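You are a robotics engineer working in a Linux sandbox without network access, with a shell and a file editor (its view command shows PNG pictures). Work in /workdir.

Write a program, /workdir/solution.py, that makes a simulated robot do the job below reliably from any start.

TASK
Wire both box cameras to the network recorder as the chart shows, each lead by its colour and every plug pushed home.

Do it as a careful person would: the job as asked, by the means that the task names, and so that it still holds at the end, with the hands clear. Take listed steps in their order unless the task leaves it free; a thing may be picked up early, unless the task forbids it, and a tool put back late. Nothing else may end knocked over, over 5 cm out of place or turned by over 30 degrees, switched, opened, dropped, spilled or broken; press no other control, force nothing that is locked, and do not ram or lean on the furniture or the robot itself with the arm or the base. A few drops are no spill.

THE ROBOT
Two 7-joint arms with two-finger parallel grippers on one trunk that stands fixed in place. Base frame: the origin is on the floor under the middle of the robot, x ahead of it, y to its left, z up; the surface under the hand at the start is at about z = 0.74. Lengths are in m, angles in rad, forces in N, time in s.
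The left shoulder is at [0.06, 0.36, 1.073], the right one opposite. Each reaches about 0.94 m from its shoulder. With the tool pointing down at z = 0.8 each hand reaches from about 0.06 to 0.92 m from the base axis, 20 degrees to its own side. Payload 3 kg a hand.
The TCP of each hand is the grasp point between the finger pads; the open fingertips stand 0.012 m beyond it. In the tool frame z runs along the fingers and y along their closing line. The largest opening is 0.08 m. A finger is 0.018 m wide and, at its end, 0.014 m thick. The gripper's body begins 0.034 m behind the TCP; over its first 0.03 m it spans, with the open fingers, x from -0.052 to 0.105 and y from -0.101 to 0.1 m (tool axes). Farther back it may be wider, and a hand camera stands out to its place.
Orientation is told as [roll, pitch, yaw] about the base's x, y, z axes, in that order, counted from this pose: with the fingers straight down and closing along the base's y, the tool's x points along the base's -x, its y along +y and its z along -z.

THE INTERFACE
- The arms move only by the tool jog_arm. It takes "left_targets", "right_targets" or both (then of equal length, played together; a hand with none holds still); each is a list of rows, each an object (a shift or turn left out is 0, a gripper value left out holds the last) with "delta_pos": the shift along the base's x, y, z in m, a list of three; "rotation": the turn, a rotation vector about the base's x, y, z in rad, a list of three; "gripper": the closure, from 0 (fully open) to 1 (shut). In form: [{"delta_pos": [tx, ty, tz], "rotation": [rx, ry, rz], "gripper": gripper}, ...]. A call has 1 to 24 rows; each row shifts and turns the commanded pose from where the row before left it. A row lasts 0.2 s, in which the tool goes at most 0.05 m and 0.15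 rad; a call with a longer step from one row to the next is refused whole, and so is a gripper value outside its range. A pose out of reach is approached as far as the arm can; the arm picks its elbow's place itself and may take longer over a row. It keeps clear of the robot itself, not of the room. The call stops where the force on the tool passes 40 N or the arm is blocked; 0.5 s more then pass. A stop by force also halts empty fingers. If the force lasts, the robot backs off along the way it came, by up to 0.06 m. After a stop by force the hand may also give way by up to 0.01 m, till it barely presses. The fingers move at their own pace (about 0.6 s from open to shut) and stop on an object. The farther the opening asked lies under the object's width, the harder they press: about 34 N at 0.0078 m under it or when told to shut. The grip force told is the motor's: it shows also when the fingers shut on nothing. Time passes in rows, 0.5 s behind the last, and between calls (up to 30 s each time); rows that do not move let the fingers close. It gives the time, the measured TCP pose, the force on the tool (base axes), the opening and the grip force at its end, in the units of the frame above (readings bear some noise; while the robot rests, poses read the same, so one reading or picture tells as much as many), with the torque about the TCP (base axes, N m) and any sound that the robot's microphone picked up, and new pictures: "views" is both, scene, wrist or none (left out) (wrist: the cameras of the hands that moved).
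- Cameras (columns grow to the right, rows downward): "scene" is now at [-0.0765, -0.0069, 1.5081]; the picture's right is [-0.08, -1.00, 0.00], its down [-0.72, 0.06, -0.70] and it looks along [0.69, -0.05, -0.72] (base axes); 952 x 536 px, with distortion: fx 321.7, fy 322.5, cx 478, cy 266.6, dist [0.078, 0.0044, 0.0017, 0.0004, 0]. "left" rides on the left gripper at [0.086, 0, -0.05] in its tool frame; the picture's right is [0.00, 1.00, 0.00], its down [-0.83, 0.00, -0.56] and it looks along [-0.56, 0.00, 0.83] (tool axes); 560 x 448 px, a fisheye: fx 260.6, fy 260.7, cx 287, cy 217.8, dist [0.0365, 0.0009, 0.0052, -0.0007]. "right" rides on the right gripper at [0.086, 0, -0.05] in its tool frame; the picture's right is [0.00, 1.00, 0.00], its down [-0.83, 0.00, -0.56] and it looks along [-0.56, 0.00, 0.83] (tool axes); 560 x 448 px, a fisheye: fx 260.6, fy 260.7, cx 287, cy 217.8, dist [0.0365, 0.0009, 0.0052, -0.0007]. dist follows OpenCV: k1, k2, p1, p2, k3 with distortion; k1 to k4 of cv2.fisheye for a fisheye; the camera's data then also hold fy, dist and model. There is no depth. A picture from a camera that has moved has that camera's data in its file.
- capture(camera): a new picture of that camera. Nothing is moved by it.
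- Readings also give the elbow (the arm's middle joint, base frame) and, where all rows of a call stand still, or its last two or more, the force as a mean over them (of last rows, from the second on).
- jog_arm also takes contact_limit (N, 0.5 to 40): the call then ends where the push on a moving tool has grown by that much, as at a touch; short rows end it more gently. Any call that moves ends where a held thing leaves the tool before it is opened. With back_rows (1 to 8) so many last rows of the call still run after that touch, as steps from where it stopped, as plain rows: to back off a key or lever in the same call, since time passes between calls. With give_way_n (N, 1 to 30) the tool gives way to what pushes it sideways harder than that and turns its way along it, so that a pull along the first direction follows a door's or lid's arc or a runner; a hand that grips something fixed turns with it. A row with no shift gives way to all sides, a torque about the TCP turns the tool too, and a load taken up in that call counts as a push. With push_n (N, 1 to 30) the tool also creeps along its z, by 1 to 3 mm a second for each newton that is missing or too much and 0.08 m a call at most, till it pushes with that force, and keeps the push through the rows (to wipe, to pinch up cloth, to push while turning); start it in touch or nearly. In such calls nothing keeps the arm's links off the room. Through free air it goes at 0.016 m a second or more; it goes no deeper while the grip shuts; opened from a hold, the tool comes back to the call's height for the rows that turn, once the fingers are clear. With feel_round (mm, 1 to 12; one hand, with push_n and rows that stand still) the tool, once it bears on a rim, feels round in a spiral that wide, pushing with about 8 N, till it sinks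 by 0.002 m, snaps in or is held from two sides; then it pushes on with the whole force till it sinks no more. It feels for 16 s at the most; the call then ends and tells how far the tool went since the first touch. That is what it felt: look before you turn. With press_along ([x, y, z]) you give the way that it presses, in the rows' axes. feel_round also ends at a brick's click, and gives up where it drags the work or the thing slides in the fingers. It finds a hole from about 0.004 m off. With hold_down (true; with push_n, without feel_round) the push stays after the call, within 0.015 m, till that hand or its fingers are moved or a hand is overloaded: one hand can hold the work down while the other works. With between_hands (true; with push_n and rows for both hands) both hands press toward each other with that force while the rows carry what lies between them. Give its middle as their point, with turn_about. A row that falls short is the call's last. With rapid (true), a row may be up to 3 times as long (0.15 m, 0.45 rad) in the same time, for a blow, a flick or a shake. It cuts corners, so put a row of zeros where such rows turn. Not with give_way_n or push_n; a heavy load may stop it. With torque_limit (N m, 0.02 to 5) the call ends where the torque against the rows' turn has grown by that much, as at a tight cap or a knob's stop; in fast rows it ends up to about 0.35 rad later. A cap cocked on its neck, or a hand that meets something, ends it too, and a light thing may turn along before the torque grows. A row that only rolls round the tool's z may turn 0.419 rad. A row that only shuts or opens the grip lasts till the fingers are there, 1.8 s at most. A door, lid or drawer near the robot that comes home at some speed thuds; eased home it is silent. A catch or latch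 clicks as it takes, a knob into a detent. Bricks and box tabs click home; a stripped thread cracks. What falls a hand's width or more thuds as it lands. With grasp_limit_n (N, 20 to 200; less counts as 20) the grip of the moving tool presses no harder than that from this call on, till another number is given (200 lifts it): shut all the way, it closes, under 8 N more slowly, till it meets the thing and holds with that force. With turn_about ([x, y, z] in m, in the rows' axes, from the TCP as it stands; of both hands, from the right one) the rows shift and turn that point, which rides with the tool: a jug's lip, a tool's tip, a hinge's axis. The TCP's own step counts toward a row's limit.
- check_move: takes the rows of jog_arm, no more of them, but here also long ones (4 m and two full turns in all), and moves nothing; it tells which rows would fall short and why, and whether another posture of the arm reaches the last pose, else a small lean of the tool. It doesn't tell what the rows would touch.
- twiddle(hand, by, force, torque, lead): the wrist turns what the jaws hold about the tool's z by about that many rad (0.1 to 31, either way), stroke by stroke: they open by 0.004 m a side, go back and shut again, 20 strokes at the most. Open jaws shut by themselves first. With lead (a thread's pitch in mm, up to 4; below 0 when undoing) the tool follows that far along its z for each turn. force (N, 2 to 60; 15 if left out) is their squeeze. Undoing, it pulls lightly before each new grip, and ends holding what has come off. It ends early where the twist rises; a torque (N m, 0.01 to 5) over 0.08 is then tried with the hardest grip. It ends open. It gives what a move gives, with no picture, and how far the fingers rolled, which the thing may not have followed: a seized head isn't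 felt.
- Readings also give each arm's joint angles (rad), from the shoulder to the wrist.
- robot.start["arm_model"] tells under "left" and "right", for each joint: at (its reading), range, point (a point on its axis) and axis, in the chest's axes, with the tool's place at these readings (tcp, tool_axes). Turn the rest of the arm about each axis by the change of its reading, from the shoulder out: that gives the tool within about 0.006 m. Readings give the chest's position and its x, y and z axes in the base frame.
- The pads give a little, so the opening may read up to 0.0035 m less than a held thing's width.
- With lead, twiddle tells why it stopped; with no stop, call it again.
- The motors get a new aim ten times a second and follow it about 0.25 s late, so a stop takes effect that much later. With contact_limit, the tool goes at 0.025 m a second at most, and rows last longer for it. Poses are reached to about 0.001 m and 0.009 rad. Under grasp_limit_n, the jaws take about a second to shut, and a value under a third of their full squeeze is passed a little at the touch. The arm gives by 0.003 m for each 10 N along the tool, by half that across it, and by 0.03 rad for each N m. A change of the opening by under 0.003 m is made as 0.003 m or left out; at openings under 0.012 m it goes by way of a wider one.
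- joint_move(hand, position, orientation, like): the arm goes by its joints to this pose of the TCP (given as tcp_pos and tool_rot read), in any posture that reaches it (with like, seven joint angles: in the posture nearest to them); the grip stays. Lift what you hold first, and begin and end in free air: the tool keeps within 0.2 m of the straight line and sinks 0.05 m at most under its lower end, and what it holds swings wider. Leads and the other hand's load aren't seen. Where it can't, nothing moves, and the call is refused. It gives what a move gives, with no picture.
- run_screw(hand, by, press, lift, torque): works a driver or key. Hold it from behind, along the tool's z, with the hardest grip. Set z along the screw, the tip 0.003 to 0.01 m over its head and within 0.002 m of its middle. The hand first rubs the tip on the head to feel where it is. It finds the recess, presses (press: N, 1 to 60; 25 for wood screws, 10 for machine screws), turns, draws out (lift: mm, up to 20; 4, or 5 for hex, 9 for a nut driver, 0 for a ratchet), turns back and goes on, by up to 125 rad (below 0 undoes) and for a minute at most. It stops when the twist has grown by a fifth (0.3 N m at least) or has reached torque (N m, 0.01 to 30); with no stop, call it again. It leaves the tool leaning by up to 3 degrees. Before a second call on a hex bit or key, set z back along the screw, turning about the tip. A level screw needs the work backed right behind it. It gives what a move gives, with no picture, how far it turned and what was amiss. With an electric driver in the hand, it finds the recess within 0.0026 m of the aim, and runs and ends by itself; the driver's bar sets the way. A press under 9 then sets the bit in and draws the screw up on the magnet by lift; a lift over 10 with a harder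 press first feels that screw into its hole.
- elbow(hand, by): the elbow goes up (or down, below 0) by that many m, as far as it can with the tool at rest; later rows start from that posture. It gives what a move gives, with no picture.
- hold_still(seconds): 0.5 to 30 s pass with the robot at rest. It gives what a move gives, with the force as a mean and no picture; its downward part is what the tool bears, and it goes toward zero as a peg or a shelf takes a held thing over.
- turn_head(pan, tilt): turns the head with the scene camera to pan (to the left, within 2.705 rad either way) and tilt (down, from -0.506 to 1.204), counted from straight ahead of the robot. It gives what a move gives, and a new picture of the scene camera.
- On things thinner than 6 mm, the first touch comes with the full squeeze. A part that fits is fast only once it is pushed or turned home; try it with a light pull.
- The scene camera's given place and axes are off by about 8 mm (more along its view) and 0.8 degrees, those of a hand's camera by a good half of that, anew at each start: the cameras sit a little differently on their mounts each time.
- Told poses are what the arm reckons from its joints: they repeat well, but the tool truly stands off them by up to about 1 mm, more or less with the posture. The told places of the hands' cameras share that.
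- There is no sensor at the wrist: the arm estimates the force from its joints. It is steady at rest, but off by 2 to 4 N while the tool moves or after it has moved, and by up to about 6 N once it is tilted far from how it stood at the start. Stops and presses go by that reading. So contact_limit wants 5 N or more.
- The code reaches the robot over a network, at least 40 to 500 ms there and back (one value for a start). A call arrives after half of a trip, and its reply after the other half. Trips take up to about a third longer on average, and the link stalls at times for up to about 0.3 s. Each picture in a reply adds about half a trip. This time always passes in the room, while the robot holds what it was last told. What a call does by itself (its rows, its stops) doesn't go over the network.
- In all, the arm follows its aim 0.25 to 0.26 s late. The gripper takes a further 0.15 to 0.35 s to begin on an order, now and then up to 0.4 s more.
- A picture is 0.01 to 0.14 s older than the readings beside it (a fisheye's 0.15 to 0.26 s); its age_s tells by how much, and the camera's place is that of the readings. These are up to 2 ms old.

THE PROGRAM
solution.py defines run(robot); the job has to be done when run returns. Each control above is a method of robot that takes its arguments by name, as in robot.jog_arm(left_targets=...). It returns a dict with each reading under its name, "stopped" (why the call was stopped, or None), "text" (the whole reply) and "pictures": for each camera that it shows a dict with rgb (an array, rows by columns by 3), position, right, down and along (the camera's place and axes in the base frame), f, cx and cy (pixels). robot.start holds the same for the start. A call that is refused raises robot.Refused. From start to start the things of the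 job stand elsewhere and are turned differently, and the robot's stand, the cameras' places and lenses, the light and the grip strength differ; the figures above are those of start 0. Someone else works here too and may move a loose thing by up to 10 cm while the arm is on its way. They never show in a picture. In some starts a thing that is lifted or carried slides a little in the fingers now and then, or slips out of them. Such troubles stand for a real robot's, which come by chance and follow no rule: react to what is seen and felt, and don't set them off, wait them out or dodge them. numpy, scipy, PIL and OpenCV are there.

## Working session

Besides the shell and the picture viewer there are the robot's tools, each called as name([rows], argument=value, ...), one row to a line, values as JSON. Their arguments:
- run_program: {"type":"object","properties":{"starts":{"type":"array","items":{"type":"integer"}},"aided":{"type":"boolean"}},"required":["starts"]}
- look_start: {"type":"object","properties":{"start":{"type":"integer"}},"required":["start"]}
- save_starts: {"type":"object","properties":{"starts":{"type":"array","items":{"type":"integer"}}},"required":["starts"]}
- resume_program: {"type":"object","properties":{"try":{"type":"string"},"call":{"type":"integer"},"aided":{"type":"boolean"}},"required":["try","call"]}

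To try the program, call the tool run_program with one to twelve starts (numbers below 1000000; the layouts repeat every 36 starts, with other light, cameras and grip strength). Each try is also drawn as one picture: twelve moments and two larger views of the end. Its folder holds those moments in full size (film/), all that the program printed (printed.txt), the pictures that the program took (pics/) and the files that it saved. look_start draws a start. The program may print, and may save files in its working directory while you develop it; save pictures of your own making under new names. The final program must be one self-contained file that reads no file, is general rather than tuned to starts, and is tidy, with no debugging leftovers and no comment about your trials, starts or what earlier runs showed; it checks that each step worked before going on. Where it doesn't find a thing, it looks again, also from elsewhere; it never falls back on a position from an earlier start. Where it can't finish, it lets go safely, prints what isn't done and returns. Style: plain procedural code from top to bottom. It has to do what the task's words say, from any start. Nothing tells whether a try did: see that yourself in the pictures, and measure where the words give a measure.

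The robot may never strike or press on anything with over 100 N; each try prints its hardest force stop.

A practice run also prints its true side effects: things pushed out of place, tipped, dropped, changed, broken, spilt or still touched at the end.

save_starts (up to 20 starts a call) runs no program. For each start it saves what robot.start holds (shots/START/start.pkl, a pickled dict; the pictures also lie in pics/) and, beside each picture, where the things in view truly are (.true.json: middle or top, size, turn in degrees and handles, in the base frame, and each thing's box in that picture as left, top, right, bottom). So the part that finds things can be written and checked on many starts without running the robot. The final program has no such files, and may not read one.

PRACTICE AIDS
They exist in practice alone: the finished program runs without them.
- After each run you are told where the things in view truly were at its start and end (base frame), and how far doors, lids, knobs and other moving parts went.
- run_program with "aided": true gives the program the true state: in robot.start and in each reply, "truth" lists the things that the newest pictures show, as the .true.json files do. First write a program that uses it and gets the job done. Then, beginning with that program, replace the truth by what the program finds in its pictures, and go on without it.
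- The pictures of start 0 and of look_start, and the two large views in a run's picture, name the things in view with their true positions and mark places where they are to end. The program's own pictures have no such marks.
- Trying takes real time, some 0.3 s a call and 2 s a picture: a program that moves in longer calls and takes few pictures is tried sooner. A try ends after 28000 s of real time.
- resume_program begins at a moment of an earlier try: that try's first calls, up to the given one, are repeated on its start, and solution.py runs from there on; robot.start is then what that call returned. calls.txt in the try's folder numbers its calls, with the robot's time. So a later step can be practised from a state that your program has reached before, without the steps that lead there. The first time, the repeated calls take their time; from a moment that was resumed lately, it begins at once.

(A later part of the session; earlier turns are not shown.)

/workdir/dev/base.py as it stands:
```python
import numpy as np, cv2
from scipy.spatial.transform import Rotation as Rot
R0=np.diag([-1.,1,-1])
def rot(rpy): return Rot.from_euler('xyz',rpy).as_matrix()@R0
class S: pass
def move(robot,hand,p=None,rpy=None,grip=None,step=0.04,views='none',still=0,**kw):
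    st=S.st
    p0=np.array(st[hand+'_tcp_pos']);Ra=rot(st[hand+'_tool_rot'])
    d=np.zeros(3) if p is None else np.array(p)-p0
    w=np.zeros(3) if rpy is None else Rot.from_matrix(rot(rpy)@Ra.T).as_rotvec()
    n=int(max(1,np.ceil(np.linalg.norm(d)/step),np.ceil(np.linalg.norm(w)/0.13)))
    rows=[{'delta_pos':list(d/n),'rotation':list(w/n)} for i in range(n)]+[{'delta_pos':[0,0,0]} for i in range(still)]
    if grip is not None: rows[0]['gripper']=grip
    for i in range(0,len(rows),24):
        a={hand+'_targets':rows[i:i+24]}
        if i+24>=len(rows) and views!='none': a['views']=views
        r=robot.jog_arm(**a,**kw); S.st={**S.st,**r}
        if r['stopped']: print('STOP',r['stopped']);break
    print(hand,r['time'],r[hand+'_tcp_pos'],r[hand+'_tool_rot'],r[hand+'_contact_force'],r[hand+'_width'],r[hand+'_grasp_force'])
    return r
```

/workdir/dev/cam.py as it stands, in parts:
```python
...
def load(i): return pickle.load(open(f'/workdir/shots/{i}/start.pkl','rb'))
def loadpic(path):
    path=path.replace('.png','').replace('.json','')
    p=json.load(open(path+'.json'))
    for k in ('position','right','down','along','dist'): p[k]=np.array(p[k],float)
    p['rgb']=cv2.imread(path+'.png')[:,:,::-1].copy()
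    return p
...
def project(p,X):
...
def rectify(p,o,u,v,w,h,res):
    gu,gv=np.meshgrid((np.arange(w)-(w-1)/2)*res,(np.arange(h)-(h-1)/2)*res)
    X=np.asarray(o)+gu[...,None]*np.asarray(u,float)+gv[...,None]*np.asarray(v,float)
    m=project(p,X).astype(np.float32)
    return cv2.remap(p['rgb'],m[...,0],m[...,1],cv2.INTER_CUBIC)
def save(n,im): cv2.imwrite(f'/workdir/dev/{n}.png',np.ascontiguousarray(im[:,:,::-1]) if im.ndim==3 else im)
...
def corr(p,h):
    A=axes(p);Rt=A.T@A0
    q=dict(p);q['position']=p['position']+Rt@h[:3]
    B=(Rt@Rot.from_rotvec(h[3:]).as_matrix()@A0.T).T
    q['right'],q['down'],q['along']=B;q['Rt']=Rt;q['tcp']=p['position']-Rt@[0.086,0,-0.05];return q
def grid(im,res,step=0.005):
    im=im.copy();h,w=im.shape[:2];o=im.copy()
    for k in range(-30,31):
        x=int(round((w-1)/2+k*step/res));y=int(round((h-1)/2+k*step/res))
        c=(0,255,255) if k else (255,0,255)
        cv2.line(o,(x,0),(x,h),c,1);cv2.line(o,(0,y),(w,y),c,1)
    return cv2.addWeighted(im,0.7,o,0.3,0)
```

View /workdir/dev/a.png

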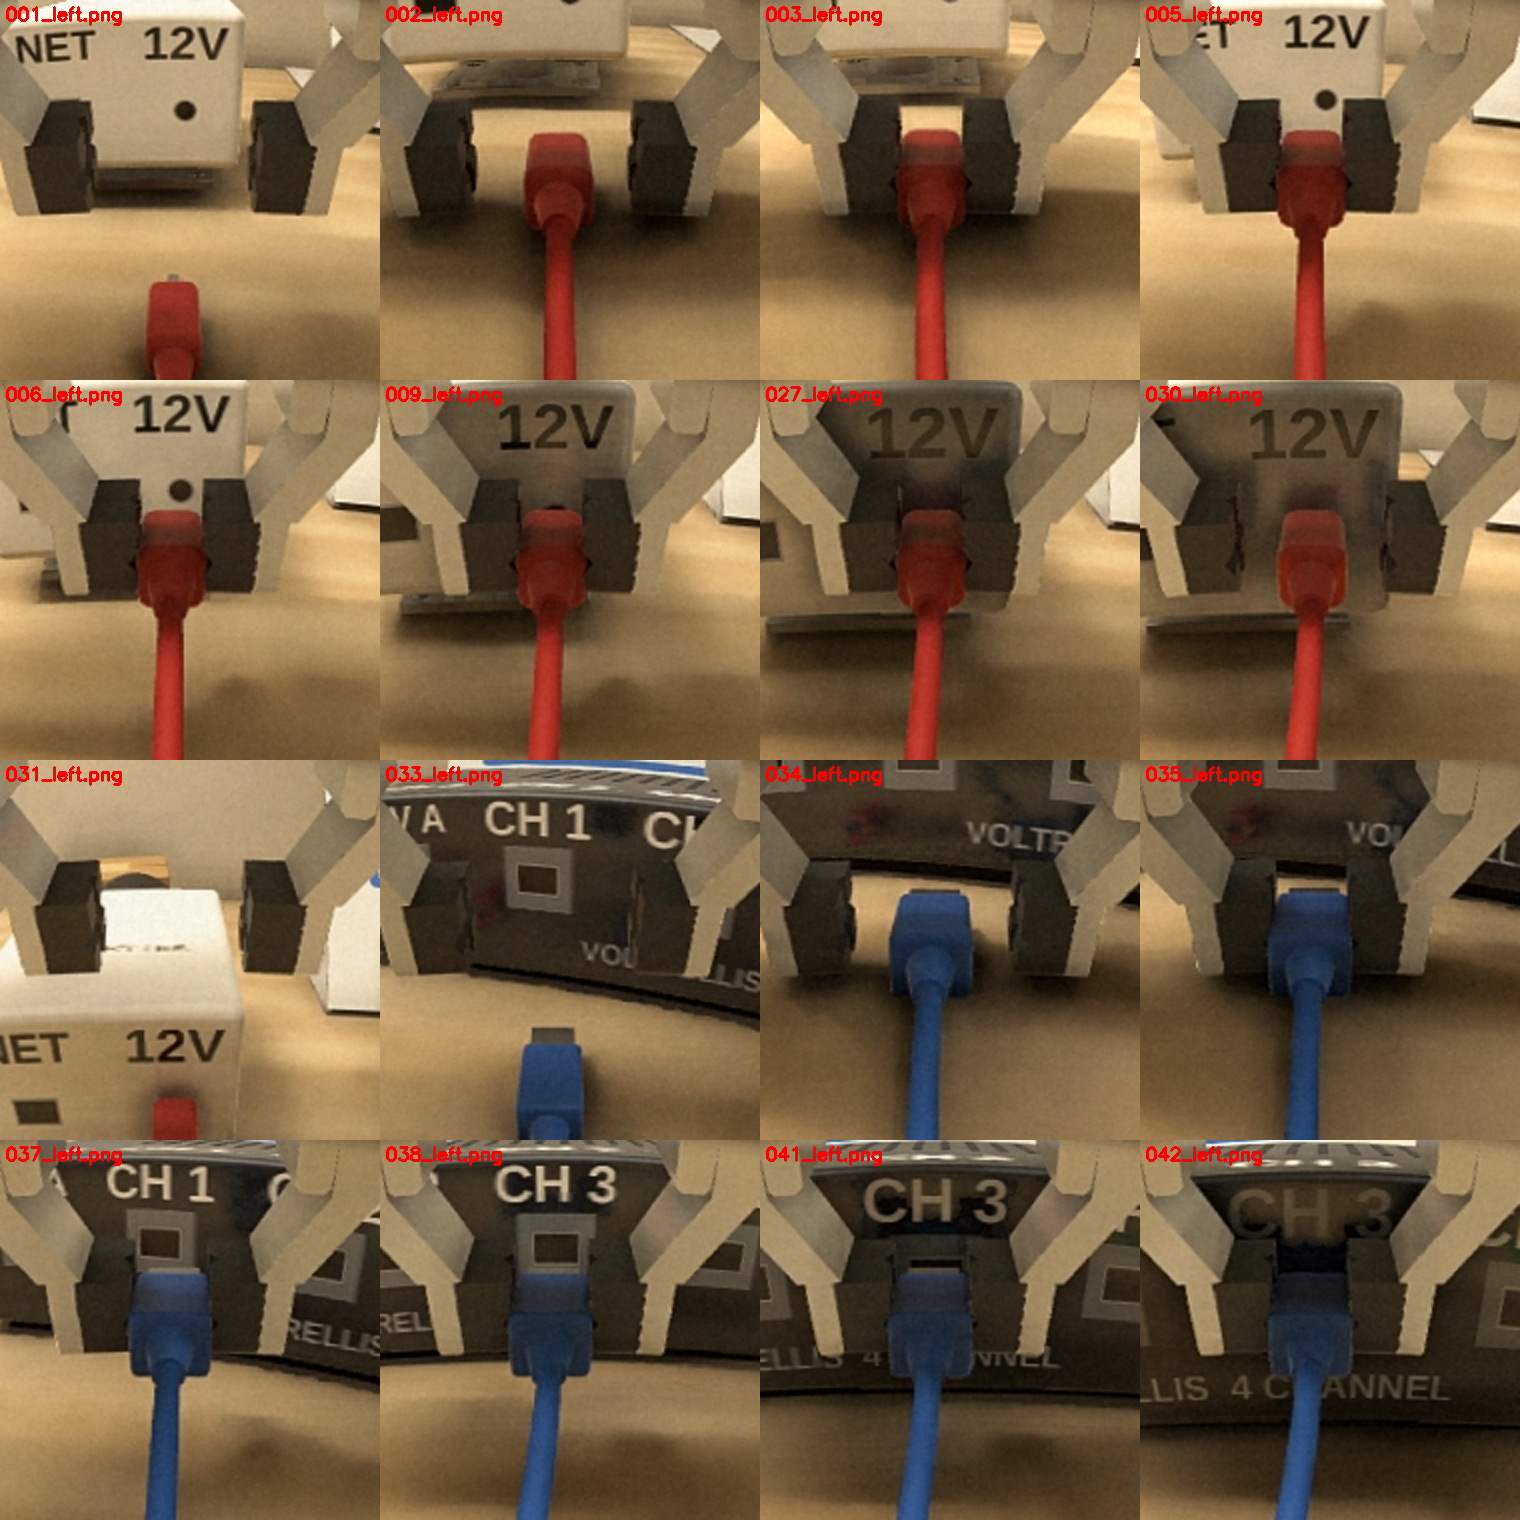

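View /workdir/runs/005_start0/film.png

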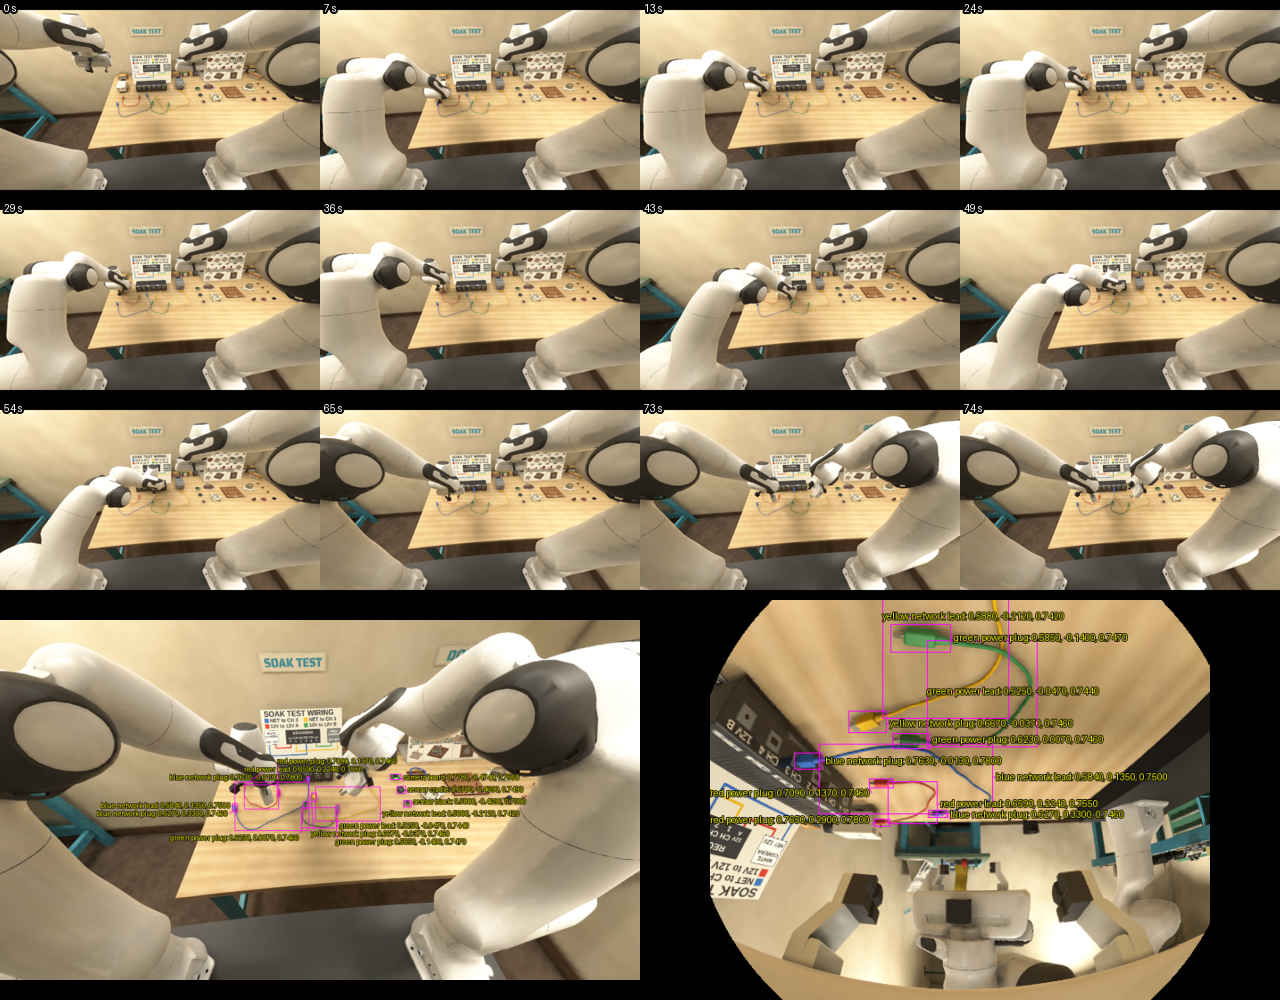

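```bash
cd /workdir/dev; python3 - <<'E'
from cam import *
H,X=pickle.load(open('ba0.pkl','rb'))
fs=sorted(glob.glob('../runs/005_start0/pics/*right.png'))[1:]
p=corr(loadpic(fs[0]),H['right'])
a=grid(rectify(p,[0.5512,0.1589,0.9001+0.06],[1,0,0],[0,0,-1],750,700,0.0004),0.0004,0.02)
b=grid(rectify(p,[0.5512,0.1589-0.09,0.9001+0.06],[1,0,0],[0,0,-1],750,700,0.0004),0.0004,0.02)
save('b',np.hstack([a,b]))
E
```

```text
(no output)
```

View /workdir/dev/b.png

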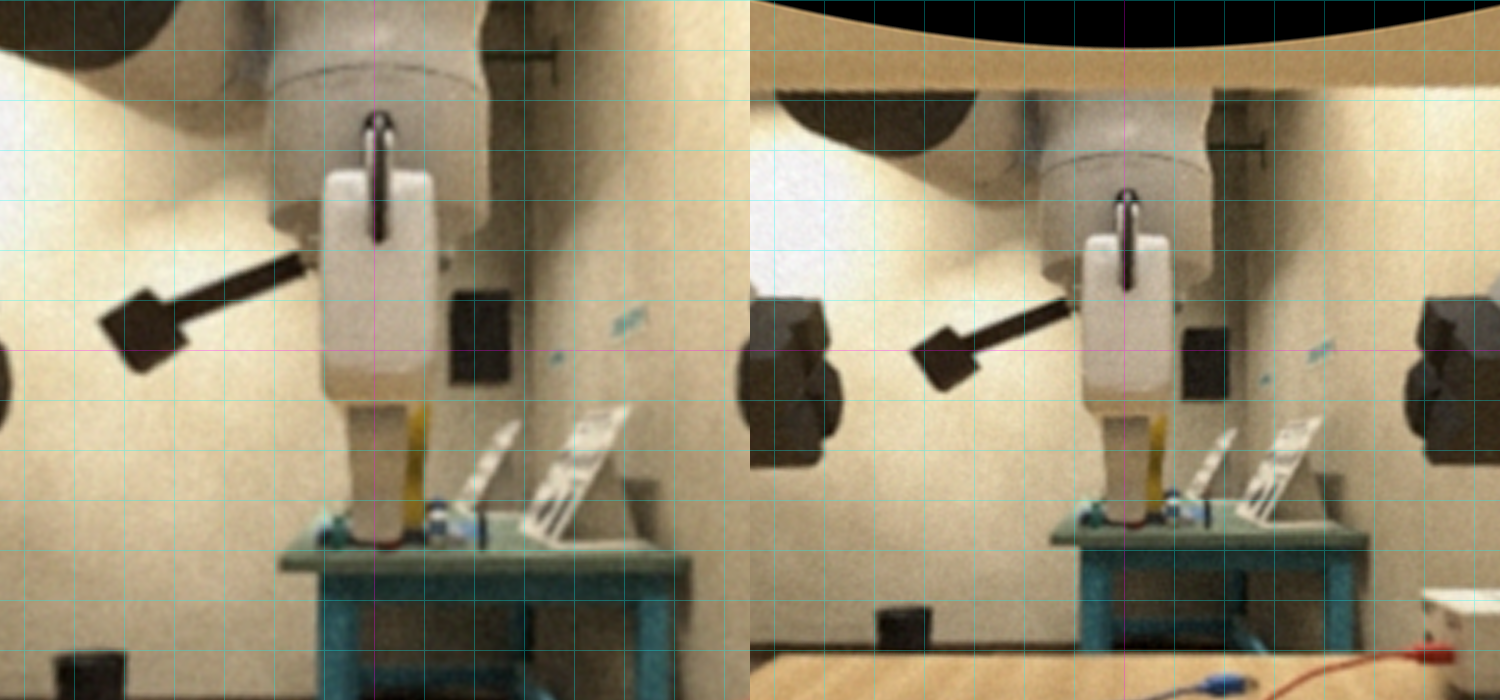

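```bash
cd /workdir/dev; python3 - <<'E'
from cam import *
H,X=pickle.load(open('ba0.pkl','rb'))
fs=sorted(glob.glob('../runs/005_start0/pics/*right.png'))[1:]
p=corr(loadpic(fs[1]),H['right'])
a=grid(rectify(p,[0.5512,0.1589,0.9001+0.06],[1,0,0],[0,0,-1],600,560,0.0005),0.0005,0.02)
p=corr(loadpic(sorted(glob.glob('../runs/004_start0/pics/*left.png'))[2]),H['left'])
# pads in the tool frame
Rt=p['Rt'];t=p['tcp']
p0=corr(loadpic(sorted(glob.glob('../runs/004_start0/pics/*left.png'))[5]),H['left'])
b=grid(rectify(p0,p0['tcp']+p0['Rt']@[0.009,0,0],-p0['Rt'][:,1],p0['Rt'][:,2],800,560,0.00008),0.00008,0.005)
save('b',np.hstack([a,b]))
E
cat > rowfind.py <<'E'
from cam import *
import time
def ortho(p,z,res=0.004):
    xs=np.arange(0.55,1.05,res);ys=np.arange(-0.7,0.7,res)
    X=np.stack(list(np.meshgrid(xs,ys,indexing='ij'))+[np.full((len(xs),len(ys)),z)],-1)
    m=project(p,X).astype(np.float32)
    return cv2.remap(p['rgb'],m[...,0],m[...,1],cv2.INTER_LINEAR),xs,ys
for i in range(36):
    d=load(i);p=d['pictures']['scene']
    t=json.load(open(f'../shots/{i}/pics/000_scene.true.json'))['things']
    print(i,[(x['name'],x['centre'],x['yaw']) for x in t if 'lead' not in x['name'] and 'plug' not in x['name']])
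E
python3 rowfind.py | head -12
```

```text
0 [('sensor block', [0.588, -0.469, 0.75], -98.0), ('sensor cradle', [0.678, -0.469, 0.749], -80.0), ('camera board', [0.778, -0.474, 0.756], -90.0)]
1 [('sensor block', [0.588, -0.569, 0.75], -98.0)]
2 [('sensor block', [0.588, -0.469, 0.75], -98.0)]
3 [('sensor cradle', [0.678, -0.369, 0.749], -80.0), ('sensor block', [0.588, -0.369, 0.75], -98.0), ('camera board', [0.778, -0.374, 0.756], -90.0), ('dome base', [0.64, -0.498, 0.756], -65.0)]
4 [('sensor block', [0.588, -0.469, 0.75], -98.0), ('sensor cradle', [0.678, -0.469, 0.749], -80.0)]
5 [('sensor block', [0.588, -0.419, 0.75], -98.0), ('sensor cradle', [0.678, -0.419, 0.749], -80.0), ('camera board', [0.778, -0.424, 0.756], -90.0), ('dome base', [0.64, -0.548, 0.756], -65.0)]
6 [('sensor block', [0.588, -0.519, 0.75], -98.0), ('sensor cradle', [0.678, -0.519, 0.749], -80.0), ('camera board', [0.778, -0.524, 0.756], -90.0), ('dome base', [0.64, -0.648, 0.756], -65.0)]
7 [('sensor block', [0.588, -0.469, 0.75], -98.0), ('sensor cradle', [0.678, -0.469, 0.749], -80.0)]
8 [('sensor block', [0.588, -0.469, 0.75], -98.0), ('sensor cradle', [0.678, -0.469, 0.749], -80.0), ('camera board', [0.778, -0.474, 0.756], -90.0), ('dome base', [0.64, -0.598, 0.756], -65.0)]
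9 [('sensor block', [0.588, -0.469, 0.75], -98.0), ('sensor cradle', [0.678, -0.469, 0.749], -80.0)]
10 [('sensor block', [0.588, -0.519, 0.75], -98.0)]
11 []
```

View /workdir/dev/b.png

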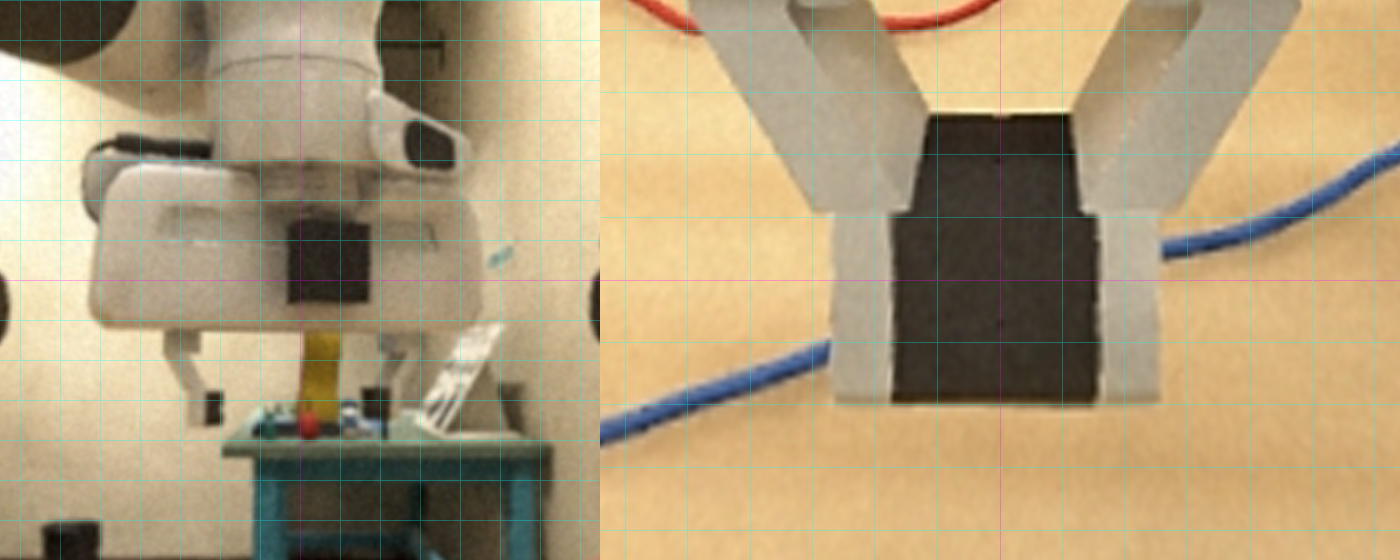

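```bash
cd /workdir/dev; python3 - <<'E'
from cam import *
import collections
tiles=[];stats=collections.defaultdict(list);woods=[]
sh=[]
for i in range(36):
    d=load(i)
    t=json.load(open(f'../shots/{i}/pics/000_scene.true.json'))['things']
    sh.append([round(x['centre'][1]+0.469,3) for x in t if x['name']=='sensor block'])
    plugs=[x for x in t if 'plug' in x['name']]
    for x in plugs:
        c=np.array(x['centre']);yaw=np.radians(x['yaw']+90)
        p=min((d['pictures'][h] for h in('left','right')),key=lambda p:np.linalg.norm(p['position']-c))
        a=np.array([np.cos(yaw),np.sin(yaw),0]);b=np.array([-a[1],a[0],0])
        im=rectify(p,c,-b,-a,150,150,0.0007)
        near=False
        for y in t:
            if 'lead' in y['name'] and y['name'][0]!=x['name'][0]: pass
        L=np.log(cv2.GaussianBlur(im,(0,0),1.5).astype(float)+3);ch=np.stack([L[...,0]-L[...,1],L[...,2]-L[...,1]],-1)
        w=np.median(ch.reshape(-1,2),0);dd=np.linalg.norm(ch-w,axis=2)
        k=np.zeros_like(dd);k[55:95,58:92]=cv2.GaussianBlur(dd,(0,0),4)[55:95,58:92];yy,xx=np.unravel_index(k.argmax(),k.shape)
        stats[x['name'][0]].append(ch[yy,xx]);woods.append(w)
        m=dd>0.25;n,lab=cv2.connectedComponents(m.astype(np.uint8))
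        own=(ch-w)@((ch[yy,xx]-w)/np.linalg.norm(ch[yy,xx]-w))>0.9*dd
        f=m&~own
        if f[max(0,yy-25):yy+25,max(0,xx-36):xx+36].sum()>40:
            cv2.putText(im,str(i),(2,14),0,0.5,(0,0,0),2);tiles.append(im)
print(sh,len(tiles))
np.set_printoptions(precision=2,suppress=True)
for k,v in list(stats.items())+[('wood',woods)]: v=np.array(v);print(k,v.mean(0),v.std(0),v.min(0),v.max(0))
while len(tiles)%10: tiles.append(tiles[0]*0)
save('a',np.vstack([np.hstack(tiles[r*10:r*10+10]) for r in range(len(tiles)//10)]))
E
```

```text
[[0.0], [-0.1], [0.0], [0.1], [0.0], [0.05], [-0.05], [0.0], [0.0], [0.0], [-0.05], [], [0.1], [0.0], [0.0], [0.0], [0.0], [0.0], [-0.1], [0.0], [0.0], [-0.05], [0.0], [0.0], [0.0], [0.05], [0.0], [-0.1], [0.0], [-0.05], [0.0], [0.0], [0.0], [0.0], [-0.1], [0.0]] 46
b [-0.4   0.44] [0.08 0.05] [-0.57  0.31] [-0.21  0.57]
r [ 1.05 -0.2 ] [0.1  0.06] [ 0.86 -0.46] [ 1.52 -0.08]
y [ 0.29 -1.66] [0.07 0.5 ] [ 0.12 -3.04] [ 0.45 -0.87]
g [-0.58 -0.55] [0.06 0.05] [-0.7  -0.72] [-0.46 -0.42]
wood [ 0.18 -0.34] [0.04 0.03] [ 0.  -0.4] [ 0.25 -0.24]
```

View /workdir/dev/a.png

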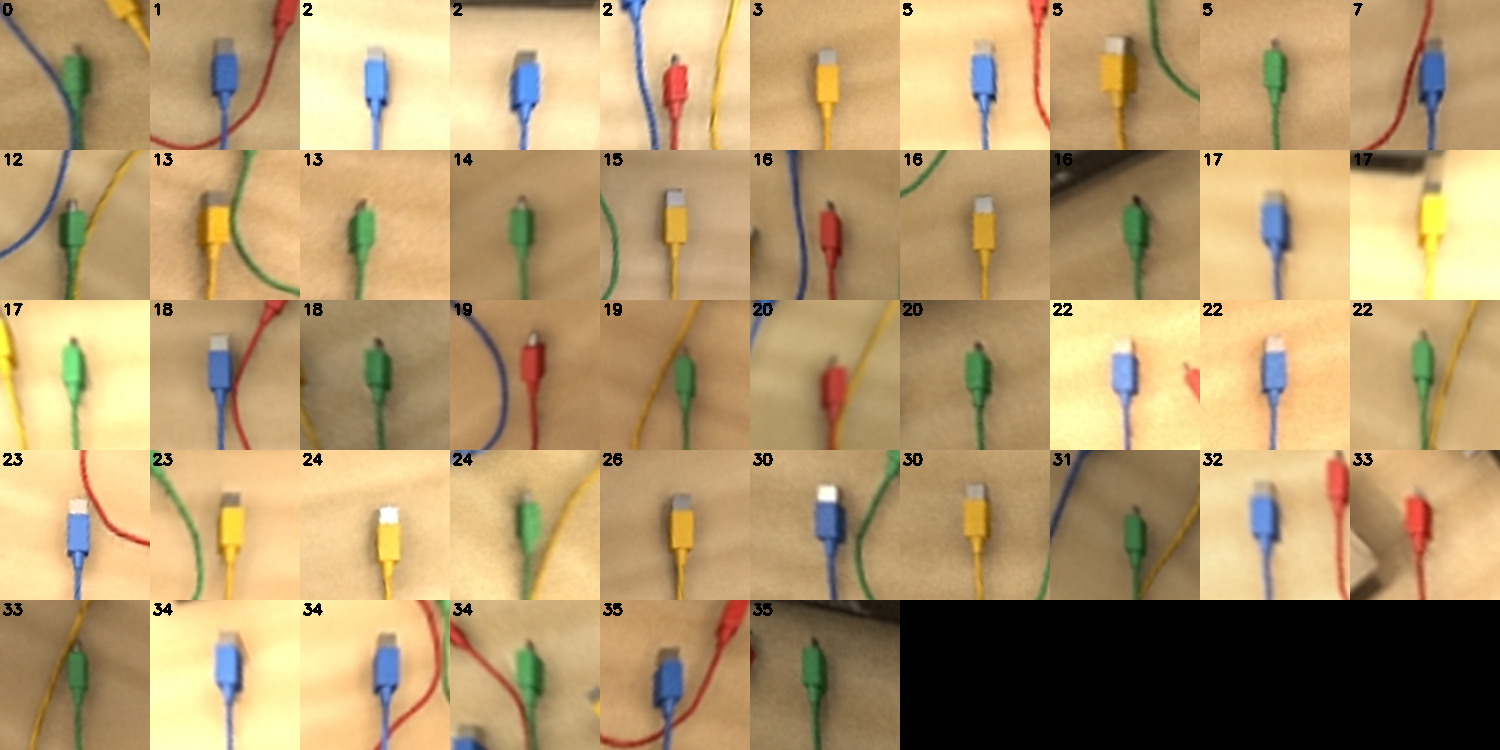

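```bash
cd /workdir; cat dev/base.py > solution.py; cat >> solution.py <<'E'
def show(r,h='left',full=False):
    S.st={**S.st,**r}
    print('  ',r['time'],r[h+'_tcp_pos'],r[h+'_tool_rot'],r[h+'_contact_force'],r[h+'_width'],r[h+'_grasp_force'],(r['stopped'] or '')[:70],r.get('heard'))
    if full: print(r['text'].split('head pan')[1])
def tr(r,name):
    for t in r.get('truth',[]):
        if name in t['name'] and 'plug' in t['name'] and t['centre'][2]>0.75: print('     truth',{k:v for k,v in t.items() if k not in('box','size')})
def pick(robot,c,yaw,tilt,up):
    a=np.array([np.cos(yaw),np.sin(yaw),0]);z=0.755+up
    p=np.array([c[0],c[1],z])-0.005*a
    move(robot,'left',p+[0,0,0.04],[0,-tilt,yaw],grip=0.7,still=2)
    move(robot,'left',p,[0,-tilt,yaw],step=0.015,still=2)
    r=move(robot,'left',grip=1.0,still=2,views='wrist')
    r=move(robot,'left',p+[0,0,0.035],[0,-tilt,yaw],step=0.015,still=2)
    return z-0.7463
def run(robot):
    S.st=robot.start
    tilt=0.2
    move(robot,'left',[0.45,0.2,0.78],[0,-tilt,0],grip=0.7,still=2)
    move(robot,'left',[0.45,0.2,0.758],[0,-tilt,0],step=0.01,still=2)
    for i in range(9):
        r=robot.jog_arm(left_targets=[{'delta_pos':[0,0,-0.001]}]);show(r)
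    move(robot,'left',[0.45,0.2,0.85],[0,0,0],still=2)
    move(robot,'left',[0.68,0.20,0.85],[0,0,0],still=2)
    move(robot,'left',[0.68,0.20,0.758],[0,0,0],step=0.02,still=2)
    r=robot.jog_arm(left_targets=[{'delta_pos':[0.004,0,0]}]*24,contact_limit=6);show(r)
    move(robot,'left',[0.68,0.20,0.758],[0,0,0],step=0.02,still=2)
    move(robot,'left',[0.68,0.20,0.758],[0,-tilt,0],step=0.02,still=2)
    r=robot.jog_arm(left_targets=[{'delta_pos':[0.004,0,0]}]*24,contact_limit=6);show(r)
    move(robot,'left',[0.68,0.20,0.758],[0,-tilt,0],step=0.02,still=2)
    move(robot,'left',[0.68,0.20,0.82],[0,-tilt,0],step=0.02,still=2)
    for name,c,yaw,s,off in (('red',(0.702,0.291),2,[0.7775,0.290,0.780],0.033),('blue',(0.718,0.06),19,[0.7775,-0.0138,0.780],0.035)):
        dz=pick(robot,c,np.radians(yaw),tilt,0.003)
        s=np.array(s)+[0,0,dz]
        r=move(robot,'left',s-[0.058,0,0],[0,-tilt,0],step=0.02,still=3,views='wrist');tr(r,name)
        for dy,dzz in ((0.0015,0),(0.0025,0),(0.004,0),(0,0.0015),(0,0.0025),(0,-0.0015),(0,-0.0025),(0,0.005)):
            print('offset',dy,dzz)
            move(robot,'left',s+[-off,dy,dzz],[0,-tilt,0],step=0.02,still=1)
            move(robot,'left',s+[-off,dy,dzz],[0,-tilt,0],step=0.02,still=1)
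            r=robot.jog_arm(left_targets=[{'delta_pos':[0.001,0,0]}]*14,contact_limit=8);show(r)
            r=robot.jog_arm(left_targets=[{'delta_pos':[-0.003,0,0]}]*5);S.st={**S.st,**r}
        r=move(robot,'left',s+[-0.058,0,0],[0,-tilt,0],step=0.02,still=3,views='wrist');tr(r,name)
        move(robot,'left',s+[-off,0.003,0.0015],[0,-tilt,0],step=0.02,still=1)
        r=robot.jog_arm(left_targets=[{'delta_pos':[0,0,0]}]*4,push_n=22,feel_round=4,press_along=[1,0,0],views='wrist');show(r,full=True);tr(r,name)
        r=move(robot,'left',grip=0.65,still=3,views='wrist');tr(r,name)
        r=move(robot,'left',s+[-0.02,0,0.06],still=2,views='wrist');tr(r,name)
E
```

```text
(no output)
```

run_program(starts=[0], aided=true)

```text
start 0: the program ran to its end; ended at 202 s after 104 calls; force stops 0; side effects: none; picture: runs/006_start0/film.png
truly, at the start (base frame, m): blue network lead middle [0.552, 0.155, 0.742]; blue network plug middle [0.627, 0.33, 0.746], turned -71.0 degrees; blue network plug middle [0.718, 0.06, 0.746], turned -71.0 degrees; red power lead middle [0.624, 0.21, 0.743]; red power plug middle [0.702, 0.291, 0.746], turned -88.0 degrees; red power plug middle [0.709, 0.136, 0.746], turned -87.0 degrees; yellow network lead middle [0.588, -0.212, 0.742]; yellow network plug middle [0.751, -0.31, 0.746], turned -72.0 degrees; yellow network plug middle [0.667, -0.037, 0.746], turned -74.0 degrees; green power lead middle [0.525, -0.047, 0.744]; green power plug middle [0.585, -0.14, 0.747], turned -103.0 degrees; green power plug middle [0.623, 0.007, 0.746], turned -104.0 degrees; sensor block middle [0.588, -0.469, 0.75], turned -98.0 degrees; sensor cradle middle [0.678, -0.469, 0.749], turned -80.0 degrees; camera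 board middle [0.778, -0.474, 0.756], turned -90.0 degrees
truly, at the end (base frame, m): blue network lead middle [0.583, 0.133, 0.75]; blue network plug middle [0.627, 0.33, 0.746], turned -68.0 degrees; blue network plug middle [0.762, -0.014, 0.779], turned -90.0 degrees; red power lead middle [0.659, 0.226, 0.757]; red power plug middle [0.764, 0.29, 0.781], turned -90.0 degrees; red power plug middle [0.71, 0.137, 0.746], turned -96.0 degrees; yellow network lead middle [0.588, -0.212, 0.742]; yellow network plug middle [0.751, -0.31, 0.746], turned -72.0 degrees; yellow network plug middle [0.667, -0.037, 0.746], turned -74.0 degrees; green power lead middle [0.525, -0.047, 0.744]; green power plug middle [0.585, -0.14, 0.747], turned -103.0 degrees; green power plug middle [0.623, 0.007, 0.746], turned -104.0 degrees; wiring chart middle [0.998, -0.001, 0.873], turned -90.0 degrees; sensor block middle [0.588, -0.469, 0.75], turned -98.0 degrees; balun carton middle [1.043, -0.274, 0.762], turned -93.0 degrees; sensor cradle middle [0.678, -0.469, 0.749], turned -80.0 degrees
7  None
offset 0 0.0025
left 159.9 [0.7421, -0.0139, 0.7932] [0.0, -0.197, 0.003] [0.5, 0.7, 1.4] 0.0141 34.1
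left 161.1 [0.7432, -0.014, 0.7945] [0.0, -0.197, -0.005] [0.7, 1.1, 1.7] 0.0141 33.9
   163.8 [0.7486, -0.0142, 0.795] [0.0, -0.197, -0.005] [-0.3, 0.7, 1.9] 0.0141 34.1 stopped in row 9 (left hand): the force on the tool changed by as much None
offset 0 -0.0015
left 166.8 [0.7416, -0.0133, 0.7894] [0.0, -0.206, 0.0] [1.5, -0.6, 1.4] 0.0141 33.2
left 168.1 [0.7431, -0.0142, 0.7901] [0.0, -0.195, 0.0] [0.9, -0.6, 1.7] 0.0141 33.9
   171.7 [0.7557, -0.0146, 0.7912] [0.0, -0.195, 0.002] [-5.0, 0.4, 4.8] 0.0141 33.7  None
offset 0 -0.0025
left 174.7 [0.7425, -0.014, 0.7893] [0.0, -0.197, 0.0] [1.1, 1.3, 2.7] 0.0141 34.8
left 175.9 [0.7423, -0.014, 0.7892] [0.0, -0.206, 0.0] [1.5, 1.0, 2.4] 0.0141 34.0
   178.9 [0.7499, -0.0139, 0.7892] [0.0, -0.206, 0.0] [-0.7, 0.0, 2.0] 0.0141 33.8 stopped in row 11 (left hand): the force on the tool changed by as muc None
offset 0 0.005
left 181.9 [0.7422, -0.013, 0.7965] [0.0, -0.195, 0.002] [2.2, 0.3, 1.7] 0.0141 34.2
left 183.1 [0.7422, -0.0146, 0.7968] [0.0, -0.197, 0.0] [2.4, -0.4, 1.9] 0.0141 33.7
   185.8 [0.7487, -0.0148, 0.7958] [0.0, -0.197, 0.0] [-1.5, -0.5, 4.2] 0.0141 34.4 stopped in row 9 (left hand): the force on the tool changed by as much None
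left 189.2 [0.7193, -0.0139, 0.7912] [0.0, -0.206, 0.0] [1.2, -0.3, 1.4] 0.0141 33.7
     truth {'name': 'blue network plug', 'centre': [0.724, -0.013, 0.78], 'yaw': -90.0, 'tilt': 90, 'foot_top_z': [0.774, 0.787]}
left 190.7 [0.7424, -0.0104, 0.7935] [0.0, -0.199, 0.0] [0.7, -1.4, 2.1] 0.0141 34.0
   197.6 [0.7582, -0.015, 0.7921] [0.011, -0.173, 0.002] [-2.6, 0.3, 1.5] 0.0141 34.0 stopped in row 4 (left hand): it sank and bears again, or is held from None
, tilt: [-0.079, 0.803]
stopped in row 4 (left hand): it sank and bears again, or is held from two sides; the commanded pose is now the measured one
     truth {'name': 'blue network plug', 'centre': [0.763, -0.014, 0.781], 'yaw': -90.0, 'tilt': 87, 'foot_top_z': [0.773, 0.789]}
left 199.8 [0.7581, -0.015, 0.792] [0.011, -0.173, 0.002] [-0.9, 0.4, 2.2] 0.0281 0.1
     truth {'name': 'blue network plug', 'centre': [0.762, -0.014, 0.779], 'yaw': -90.0, 'tilt': 91, 'foot_top_z': [0.772, 0.787]}
left 201.6 [0.7577, -0.0135, 0.8518] [0.008, -0.168, 0.001] [0.5, -1.4, 0.9] 0.0281 0.0
     truth {'name': 'blue network plug', 'centre': [0.762, -0.014, 0.779], 'yaw': -90.0, 'tilt': 91, 'foot_top_z': [0.772, 0.787]}
```

```bash
cd /workdir; cat runs/006*/printed.txt | awk '/^offset/{print; skip=1; next} {if(skip){skip=0; next}; print}' | cut -c1-300
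```

```text
left 3.1 [0.4494, 0.1994, 0.7799] [0.003, -0.199, -0.005] [-0.5, 0.5, 1.0] 0.0241 0.0
left 4.9 [0.4504, 0.2007, 0.7581] [0.004, -0.199, 0.004] [-0.9, -0.7, 0.8] 0.0241 0.1
   6.0 [0.4507, 0.2002, 0.7566] [-0.005, -0.197, 0.005] [-1.1, -0.1, 0.0] 0.0241 0.2  None
   7.0 [0.4508, 0.2002, 0.7556] [-0.005, -0.197, 0.005] [-1.5, 0.4, 0.8] 0.0241 0.0  None
   8.1 [0.4507, 0.2004, 0.7547] [-0.005, -0.197, 0.005] [-1.5, 0.9, 0.8] 0.0241 0.1  None
   9.1 [0.4506, 0.2005, 0.754] [-0.005, -0.197, 0.005] [-2.2, -0.6, 1.9] 0.0241 0.6  None
   10.1 [0.4506, 0.2005, 0.754] [-0.004, -0.197, 0.005] [-2.4, -0.4, 3.8] 0.0241 0.6  None
   11.2 [0.4506, 0.2004, 0.754] [-0.002, -0.197, 0.005] [-2.8, -0.1, 6.6] 0.0241 0.6  None
   12.2 [0.4506, 0.2004, 0.7539] [-0.002, -0.197, 0.004] [-3.2, 0.2, 9.4] 0.0241 0.4  None
   13.2 [0.4506, 0.2003, 0.7539] [0.0, -0.197, 0.004] [-3.7, 0.6, 12.2] 0.0241 1.1  None
   14.2 [0.4506, 0.2003, 0.7539] [0.0, -0.197, 0.004] [-4.2, 1.3, 15.1] 0.0241 0.8  None
left 16.0 [0.4497, 0.2006, 0.8448] [-0.003, -0.007, -0.003] [0.6, -0.1, 1.2] 0.0241 0.1
left 18.5 [0.6806, 0.1998, 0.8493] [-0.002, 0.003, 0.001] [0.4, -0.1, 0.9] 0.0241 0.1
left 20.7 [0.6795, 0.1997, 0.7586] [-0.002, 0.003, 0.001] [0.1, 1.7, 0.7] 0.0241 0.0
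   25.8 [0.7574, 0.1991, 0.7589] [-0.002, 0.001, 0.003] [-0.5, 1.5, 1.2] 0.0241 0.0 stopped in row 21 (left hand): the force on the tool changed by as muc None
left 27.8 [0.6799, 0.2001, 0.7578] [0.007, 0.0, 0.001] [1.7, -2.7, -0.1] 0.0241 0.1
left 29.4 [0.6806, 0.2003, 0.7578] [-0.003, -0.201, -0.002] [0.4, 0.3, 2.2] 0.0241 0.1
   35.0 [0.7674, 0.2, 0.7575] [-0.003, -0.201, -0.002] [0.3, -0.7, 0.8] 0.0241 0.0 stopped in row 24 (left hand): the force on the tool changed by as muc None
left 37.2 [0.6798, 0.2001, 0.7588] [-0.003, -0.201, -0.002] [1.0, -1.8, 3.3] 0.0241 0.1
left 39.3 [0.6801, 0.1995, 0.8197] [0.003, -0.203, 0.007] [1.4, -0.3, 0.6] 0.0241 0.0
left 41.1 [0.6971, 0.2915, 0.7982] [0.0, -0.193, 0.028] [-1.3, 1.1, 1.3] 0.0241 0.0
left 42.9 [0.697, 0.2905, 0.7579] [0.0, -0.201, 0.037] [-0.1, 1.3, 1.2] 0.0241 0.2
left 44.7 [0.697, 0.2904, 0.7581] [0.0, -0.201, 0.037] [-0.2, 1.2, 1.5] 0.0122 33.7
left 46.7 [0.6967, 0.2906, 0.7924] [0.0, -0.201, 0.037] [1.3, 0.6, 1.2] 0.0122 34.0
left 48.5 [0.7199, 0.2906, 0.7921] [0.002, -0.199, 0.003] [0.1, 0.0, 1.2] 0.0122 34.1
     truth {'name': 'red power plug', 'centre': [0.725, 0.291, 0.781], 'yaw': -90.0, 'tilt': 90, 'foot_top_z': [0.774, 0.788]}
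offset 0.0015 0
left 51.3 [0.7449, 0.2917, 0.7923] [0.002, -0.199, -0.005] [0.7, 0.4, 1.9] 0.0122 33.7
   53.8 [0.7501, 0.2899, 0.7913] [0.002, -0.199, -0.007] [-1.9, -3.0, 2.4] 0.0122 34.4 stopped in row 8 (left hand): the force on the tool changed by as much None
offset 0.0025 0
left 58.0 [0.7445, 0.2918, 0.7921] [0.001, -0.201, -0.004] [1.1, 0.3, 0.4] 0.0122 33.9
   61.4 [0.7528, 0.29, 0.7915] [0.0, -0.194, -0.012] [-0.6, -2.4, -0.2] 0.0122 33.4 stopped in row 13 (left hand): the force on the tool changed by as muc None
offset 0.004 0
left 65.6 [0.7443, 0.2941, 0.7912] [0.0, -0.194, 0.005] [0.0, -1.2, 0.8] 0.0122 34.2
   68.3 [0.7504, 0.2944, 0.7916] [0.0, -0.194, 0.005] [-0.5, 0.9, 1.7] 0.0122 33.8 stopped in row 9 (left hand): the force on the tool changed by as much None
offset 0 0.0015
left 72.5 [0.745, 0.29, 0.7927] [0.003, -0.196, 0.0] [-1.3, 0.6, -0.1] 0.0122 34.5
   75.7 [0.7533, 0.2894, 0.7916] [0.003, -0.196, -0.002] [0.7, -1.8, 1.8] 0.0122 34.0 stopped in row 12 (left hand): the force on the tool changed by as muc None
offset 0 0.0025
left 80.0 [0.744, 0.2902, 0.794] [-0.005, -0.201, 0.0] [-1.5, -0.3, -0.4] 0.0122 34.2
   82.8 [0.7504, 0.2898, 0.7924] [-0.005, -0.194, -0.002] [-1.2, 1.1, 0.1] 0.0122 33.5 stopped in row 11 (left hand): the force on the tool changed by as muc None
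offset 0 -0.0015
left 87.1 [0.744, 0.2896, 0.7901] [0.005, -0.203, -0.002] [-0.3, -0.7, 1.4] 0.0122 34.1
   90.0 [0.7513, 0.2895, 0.7918] [0.005, -0.203, -0.002] [-2.9, -0.8, 2.5] 0.0122 34.2 stopped in row 10 (left hand): the force on the tool changed by as muc None
offset 0 -0.0025
left 94.2 [0.7442, 0.2902, 0.7888] [-0.005, -0.201, 0.0] [-0.7, 0.4, 1.0] 0.0122 34.1
   97.2 [0.7507, 0.2896, 0.789] [-0.004, -0.195, 0.0] [0.6, -1.1, 1.6] 0.0122 33.7 stopped in row 10 (left hand): the force on the tool changed by as muc None
offset 0 0.005
left 101.4 [0.7449, 0.2901, 0.7975] [0.0, -0.202, 0.0] [0.1, 0.1, 2.2] 0.0122 34.5
   104.0 [0.7505, 0.2897, 0.7967] [0.0, -0.202, 0.0] [-0.9, 0.0, 1.7] 0.0122 34.3 stopped in row 9 (left hand): the force on the tool changed by as much None
left 107.5 [0.72, 0.2899, 0.7919] [0.0, -0.202, 0.0] [-0.1, 0.3, 2.4] 0.0122 34.3
     truth {'name': 'red power plug', 'centre': [0.725, 0.291, 0.78], 'yaw': -90.0, 'tilt': 89, 'foot_top_z': [0.774, 0.787]}
left 109.0 [0.7443, 0.293, 0.793] [0.0, -0.202, 0.0] [-0.1, -1.1, 1.8] 0.0122 33.5
   114.7 [0.7603, 0.2898, 0.7928] [-0.012, -0.155, -0.005] [-2.8, 0.1, 2.7] 0.0122 34.2 stopped in row 4 (left hand): it sank and bears again, or is held from snap
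, tilt: [-0.079, 0.803]
heard: snap
stopped in row 4 (left hand): it sank and bears again, or is held from two sides; the commanded pose is now the measured one
     truth {'name': 'red power plug', 'centre': [0.764, 0.29, 0.781], 'yaw': -90.0, 'tilt': 87, 'foot_top_z': [0.773, 0.789]}
left 116.8 [0.7606, 0.2898, 0.7922] [-0.01, -0.155, -0.005] [-0.7, 0.6, 1.2] 0.0281 0.0
     truth {'name': 'red power plug', 'centre': [0.764, 0.29, 0.781], 'yaw': -90.0, 'tilt': 87, 'foot_top_z': [0.773, 0.789]}
left 118.6 [0.7573, 0.2898, 0.8517] [-0.012, -0.155, -0.004] [-1.2, 1.3, 0.2] 0.0281 0.1
     truth {'name': 'red power plug', 'centre': [0.764, 0.29, 0.781], 'yaw': -90.0, 'tilt': 87, 'foot_top_z': [0.773, 0.789]}
left 121.3 [0.7133, 0.0579, 0.7984] [0.002, -0.2, 0.328] [0.2, -0.7, 1.5] 0.0241 0.1
left 123.1 [0.713, 0.0589, 0.7572] [0.002, -0.2, 0.328] [-0.1, -0.9, 1.2] 0.0241 0.0
left 124.9 [0.713, 0.0589, 0.7575] [0.001, -0.199, 0.337] [-0.2, -1.0, 2.3] 0.0141 33.9
left 126.8 [0.714, 0.0587, 0.7924] [0.003, -0.2, 0.328] [0.8, -1.1, 0.3] 0.0141 34.2
left 129.1 [0.7194, -0.0136, 0.7918] [-0.004, -0.199, 0.003] [-0.8, 0.1, -0.2] 0.0141 33.7
     truth {'name': 'blue network plug', 'centre': [0.724, -0.013, 0.781], 'yaw': -90.0, 'tilt': 90, 'foot_top_z': [0.774, 0.788]}
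offset 0.0015 0
left 131.9 [0.7429, -0.0123, 0.7919] [0.005, -0.199, 0.002] [0.3, -1.4, 1.1] 0.0141 33.5
   134.5 [0.7486, -0.012, 0.7918] [0.005, -0.199, 0.002] [-0.5, 0.3, 0.7] 0.0141 33.3 stopped in row 9 (left hand): the force on the tool changed by as much None
offset 0.0025 0
left 138.8 [0.742, -0.0117, 0.7916] [-0.004, -0.199, -0.005] [-0.1, 1.5, 0.6] 0.0141 34.0
   141.8 [0.7488, -0.0122, 0.7908] [-0.004, -0.199, -0.005] [-0.2, -0.7, 0.4] 0.0141 33.9 stopped in row 10 (left hand): the force on the tool changed by as muc None
offset 0.004 0
left 146.2 [0.7428, -0.0101, 0.7915] [-0.001, -0.204, -0.005] [-0.2, -0.3, 1.5] 0.0141 33.2
   149.0 [0.7486, -0.0104, 0.7919] [-0.002, -0.2, -0.003] [-1.4, -0.6, 2.4] 0.0141 34.3 stopped in row 10 (left hand): the force on the tool changed by as muc None
offset 0 0.0015
left 153.2 [0.743, -0.0146, 0.7935] [-0.002, -0.202, 0.005] [-1.4, 1.0, 1.6] 0.0141 33.9
   156.9 [0.7555, -0.0144, 0.7913] [0.0, -0.192, 0.003] [-3.5, 1.1, -1.2] 0.0141 33.7  None
offset 0 0.0025
left 161.1 [0.7432, -0.014, 0.7945] [0.0, -0.197, -0.005] [0.7, 1.1, 1.7] 0.0141 33.9
   163.8 [0.7486, -0.0142, 0.795] [0.0, -0.197, -0.005] [-0.3, 0.7, 1.9] 0.0141 34.1 stopped in row 9 (left hand): the force on the tool changed by as much None
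offset 0 -0.0015
left 168.1 [0.7431, -0.0142, 0.7901] [0.0, -0.195, 0.0] [0.9, -0.6, 1.7] 0.0141 33.9
   171.7 [0.7557, -0.0146, 0.7912] [0.0, -0.195, 0.002] [-5.0, 0.4, 4.8] 0.0141 33.7  None
offset 0 -0.0025
left 175.9 [0.7423, -0.014, 0.7892] [0.0, -0.206, 0.0] [1.5, 1.0, 2.4] 0.0141 34.0
   178.9 [0.7499, -0.0139, 0.7892] [0.0, -0.206, 0.0] [-0.7, 0.0, 2.0] 0.0141 33.8 stopped in row 11 (left hand): the force on the tool changed by as muc None
offset 0 0.005
left 183.1 [0.7422, -0.0146, 0.7968] [0.0, -0.197, 0.0] [2.4, -0.4, 1.9] 0.0141 33.7
   185.8 [0.7487, -0.0148, 0.7958] [0.0, -0.197, 0.0] [-1.5, -0.5, 4.2] 0.0141 34.4 stopped in row 9 (left hand): the force on the tool changed by as much None
left 189.2 [0.7193, -0.0139, 0.7912] [0.0, -0.206, 0.0] [1.2, -0.3, 1.4] 0.0141 33.7
     truth {'name': 'blue network plug', 'centre': [0.724, -0.013, 0.78], 'yaw': -90.0, 'tilt': 90, 'foot_top_z': [0.774, 0.787]}
left 190.7 [0.7424, -0.0104, 0.7935] [0.0, -0.199, 0.0] [0.7, -1.4, 2.1] 0.0141 34.0
   197.6 [0.7582, -0.015, 0.7921] [0.011, -0.173, 0.002] [-2.6, 0.3, 1.5] 0.0141 34.0 stopped in row 4 (left hand): it sank and bears again, or is held from None
, tilt: [-0.079, 0.803]
stopped in row 4 (left hand): it sank and bears again, or is held from two sides; the commanded pose is now the measured one
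     truth {'name': 'blue network plug', 'centre': [0.763, -0.014, 0.781], 'yaw': -90.0, 'tilt': 87, 'foot_top_z': [0.773, 0.789]}
left 199.8 [0.7581, -0.015, 0.792] [0.011, -0.173, 0.002] [-0.9, 0.4, 2.2] 0.0281 0.1
     truth {'name': 'blue network plug', 'centre': [0.762, -0.014, 0.779], 'yaw': -90.0, 'tilt': 91, 'foot_top_z': [0.772, 0.787]}
left 201.6 [0.7577, -0.0135, 0.8518] [0.008, -0.168, 0.001] [0.5, -1.4, 0.9] 0.0281 0.0
     truth {'name': 'blue network plug', 'centre': [0.762, -0.014, 0.779], 'yaw': -90.0, 'tilt': 91, 'foot_top_z': [0.772, 0.787]}
```

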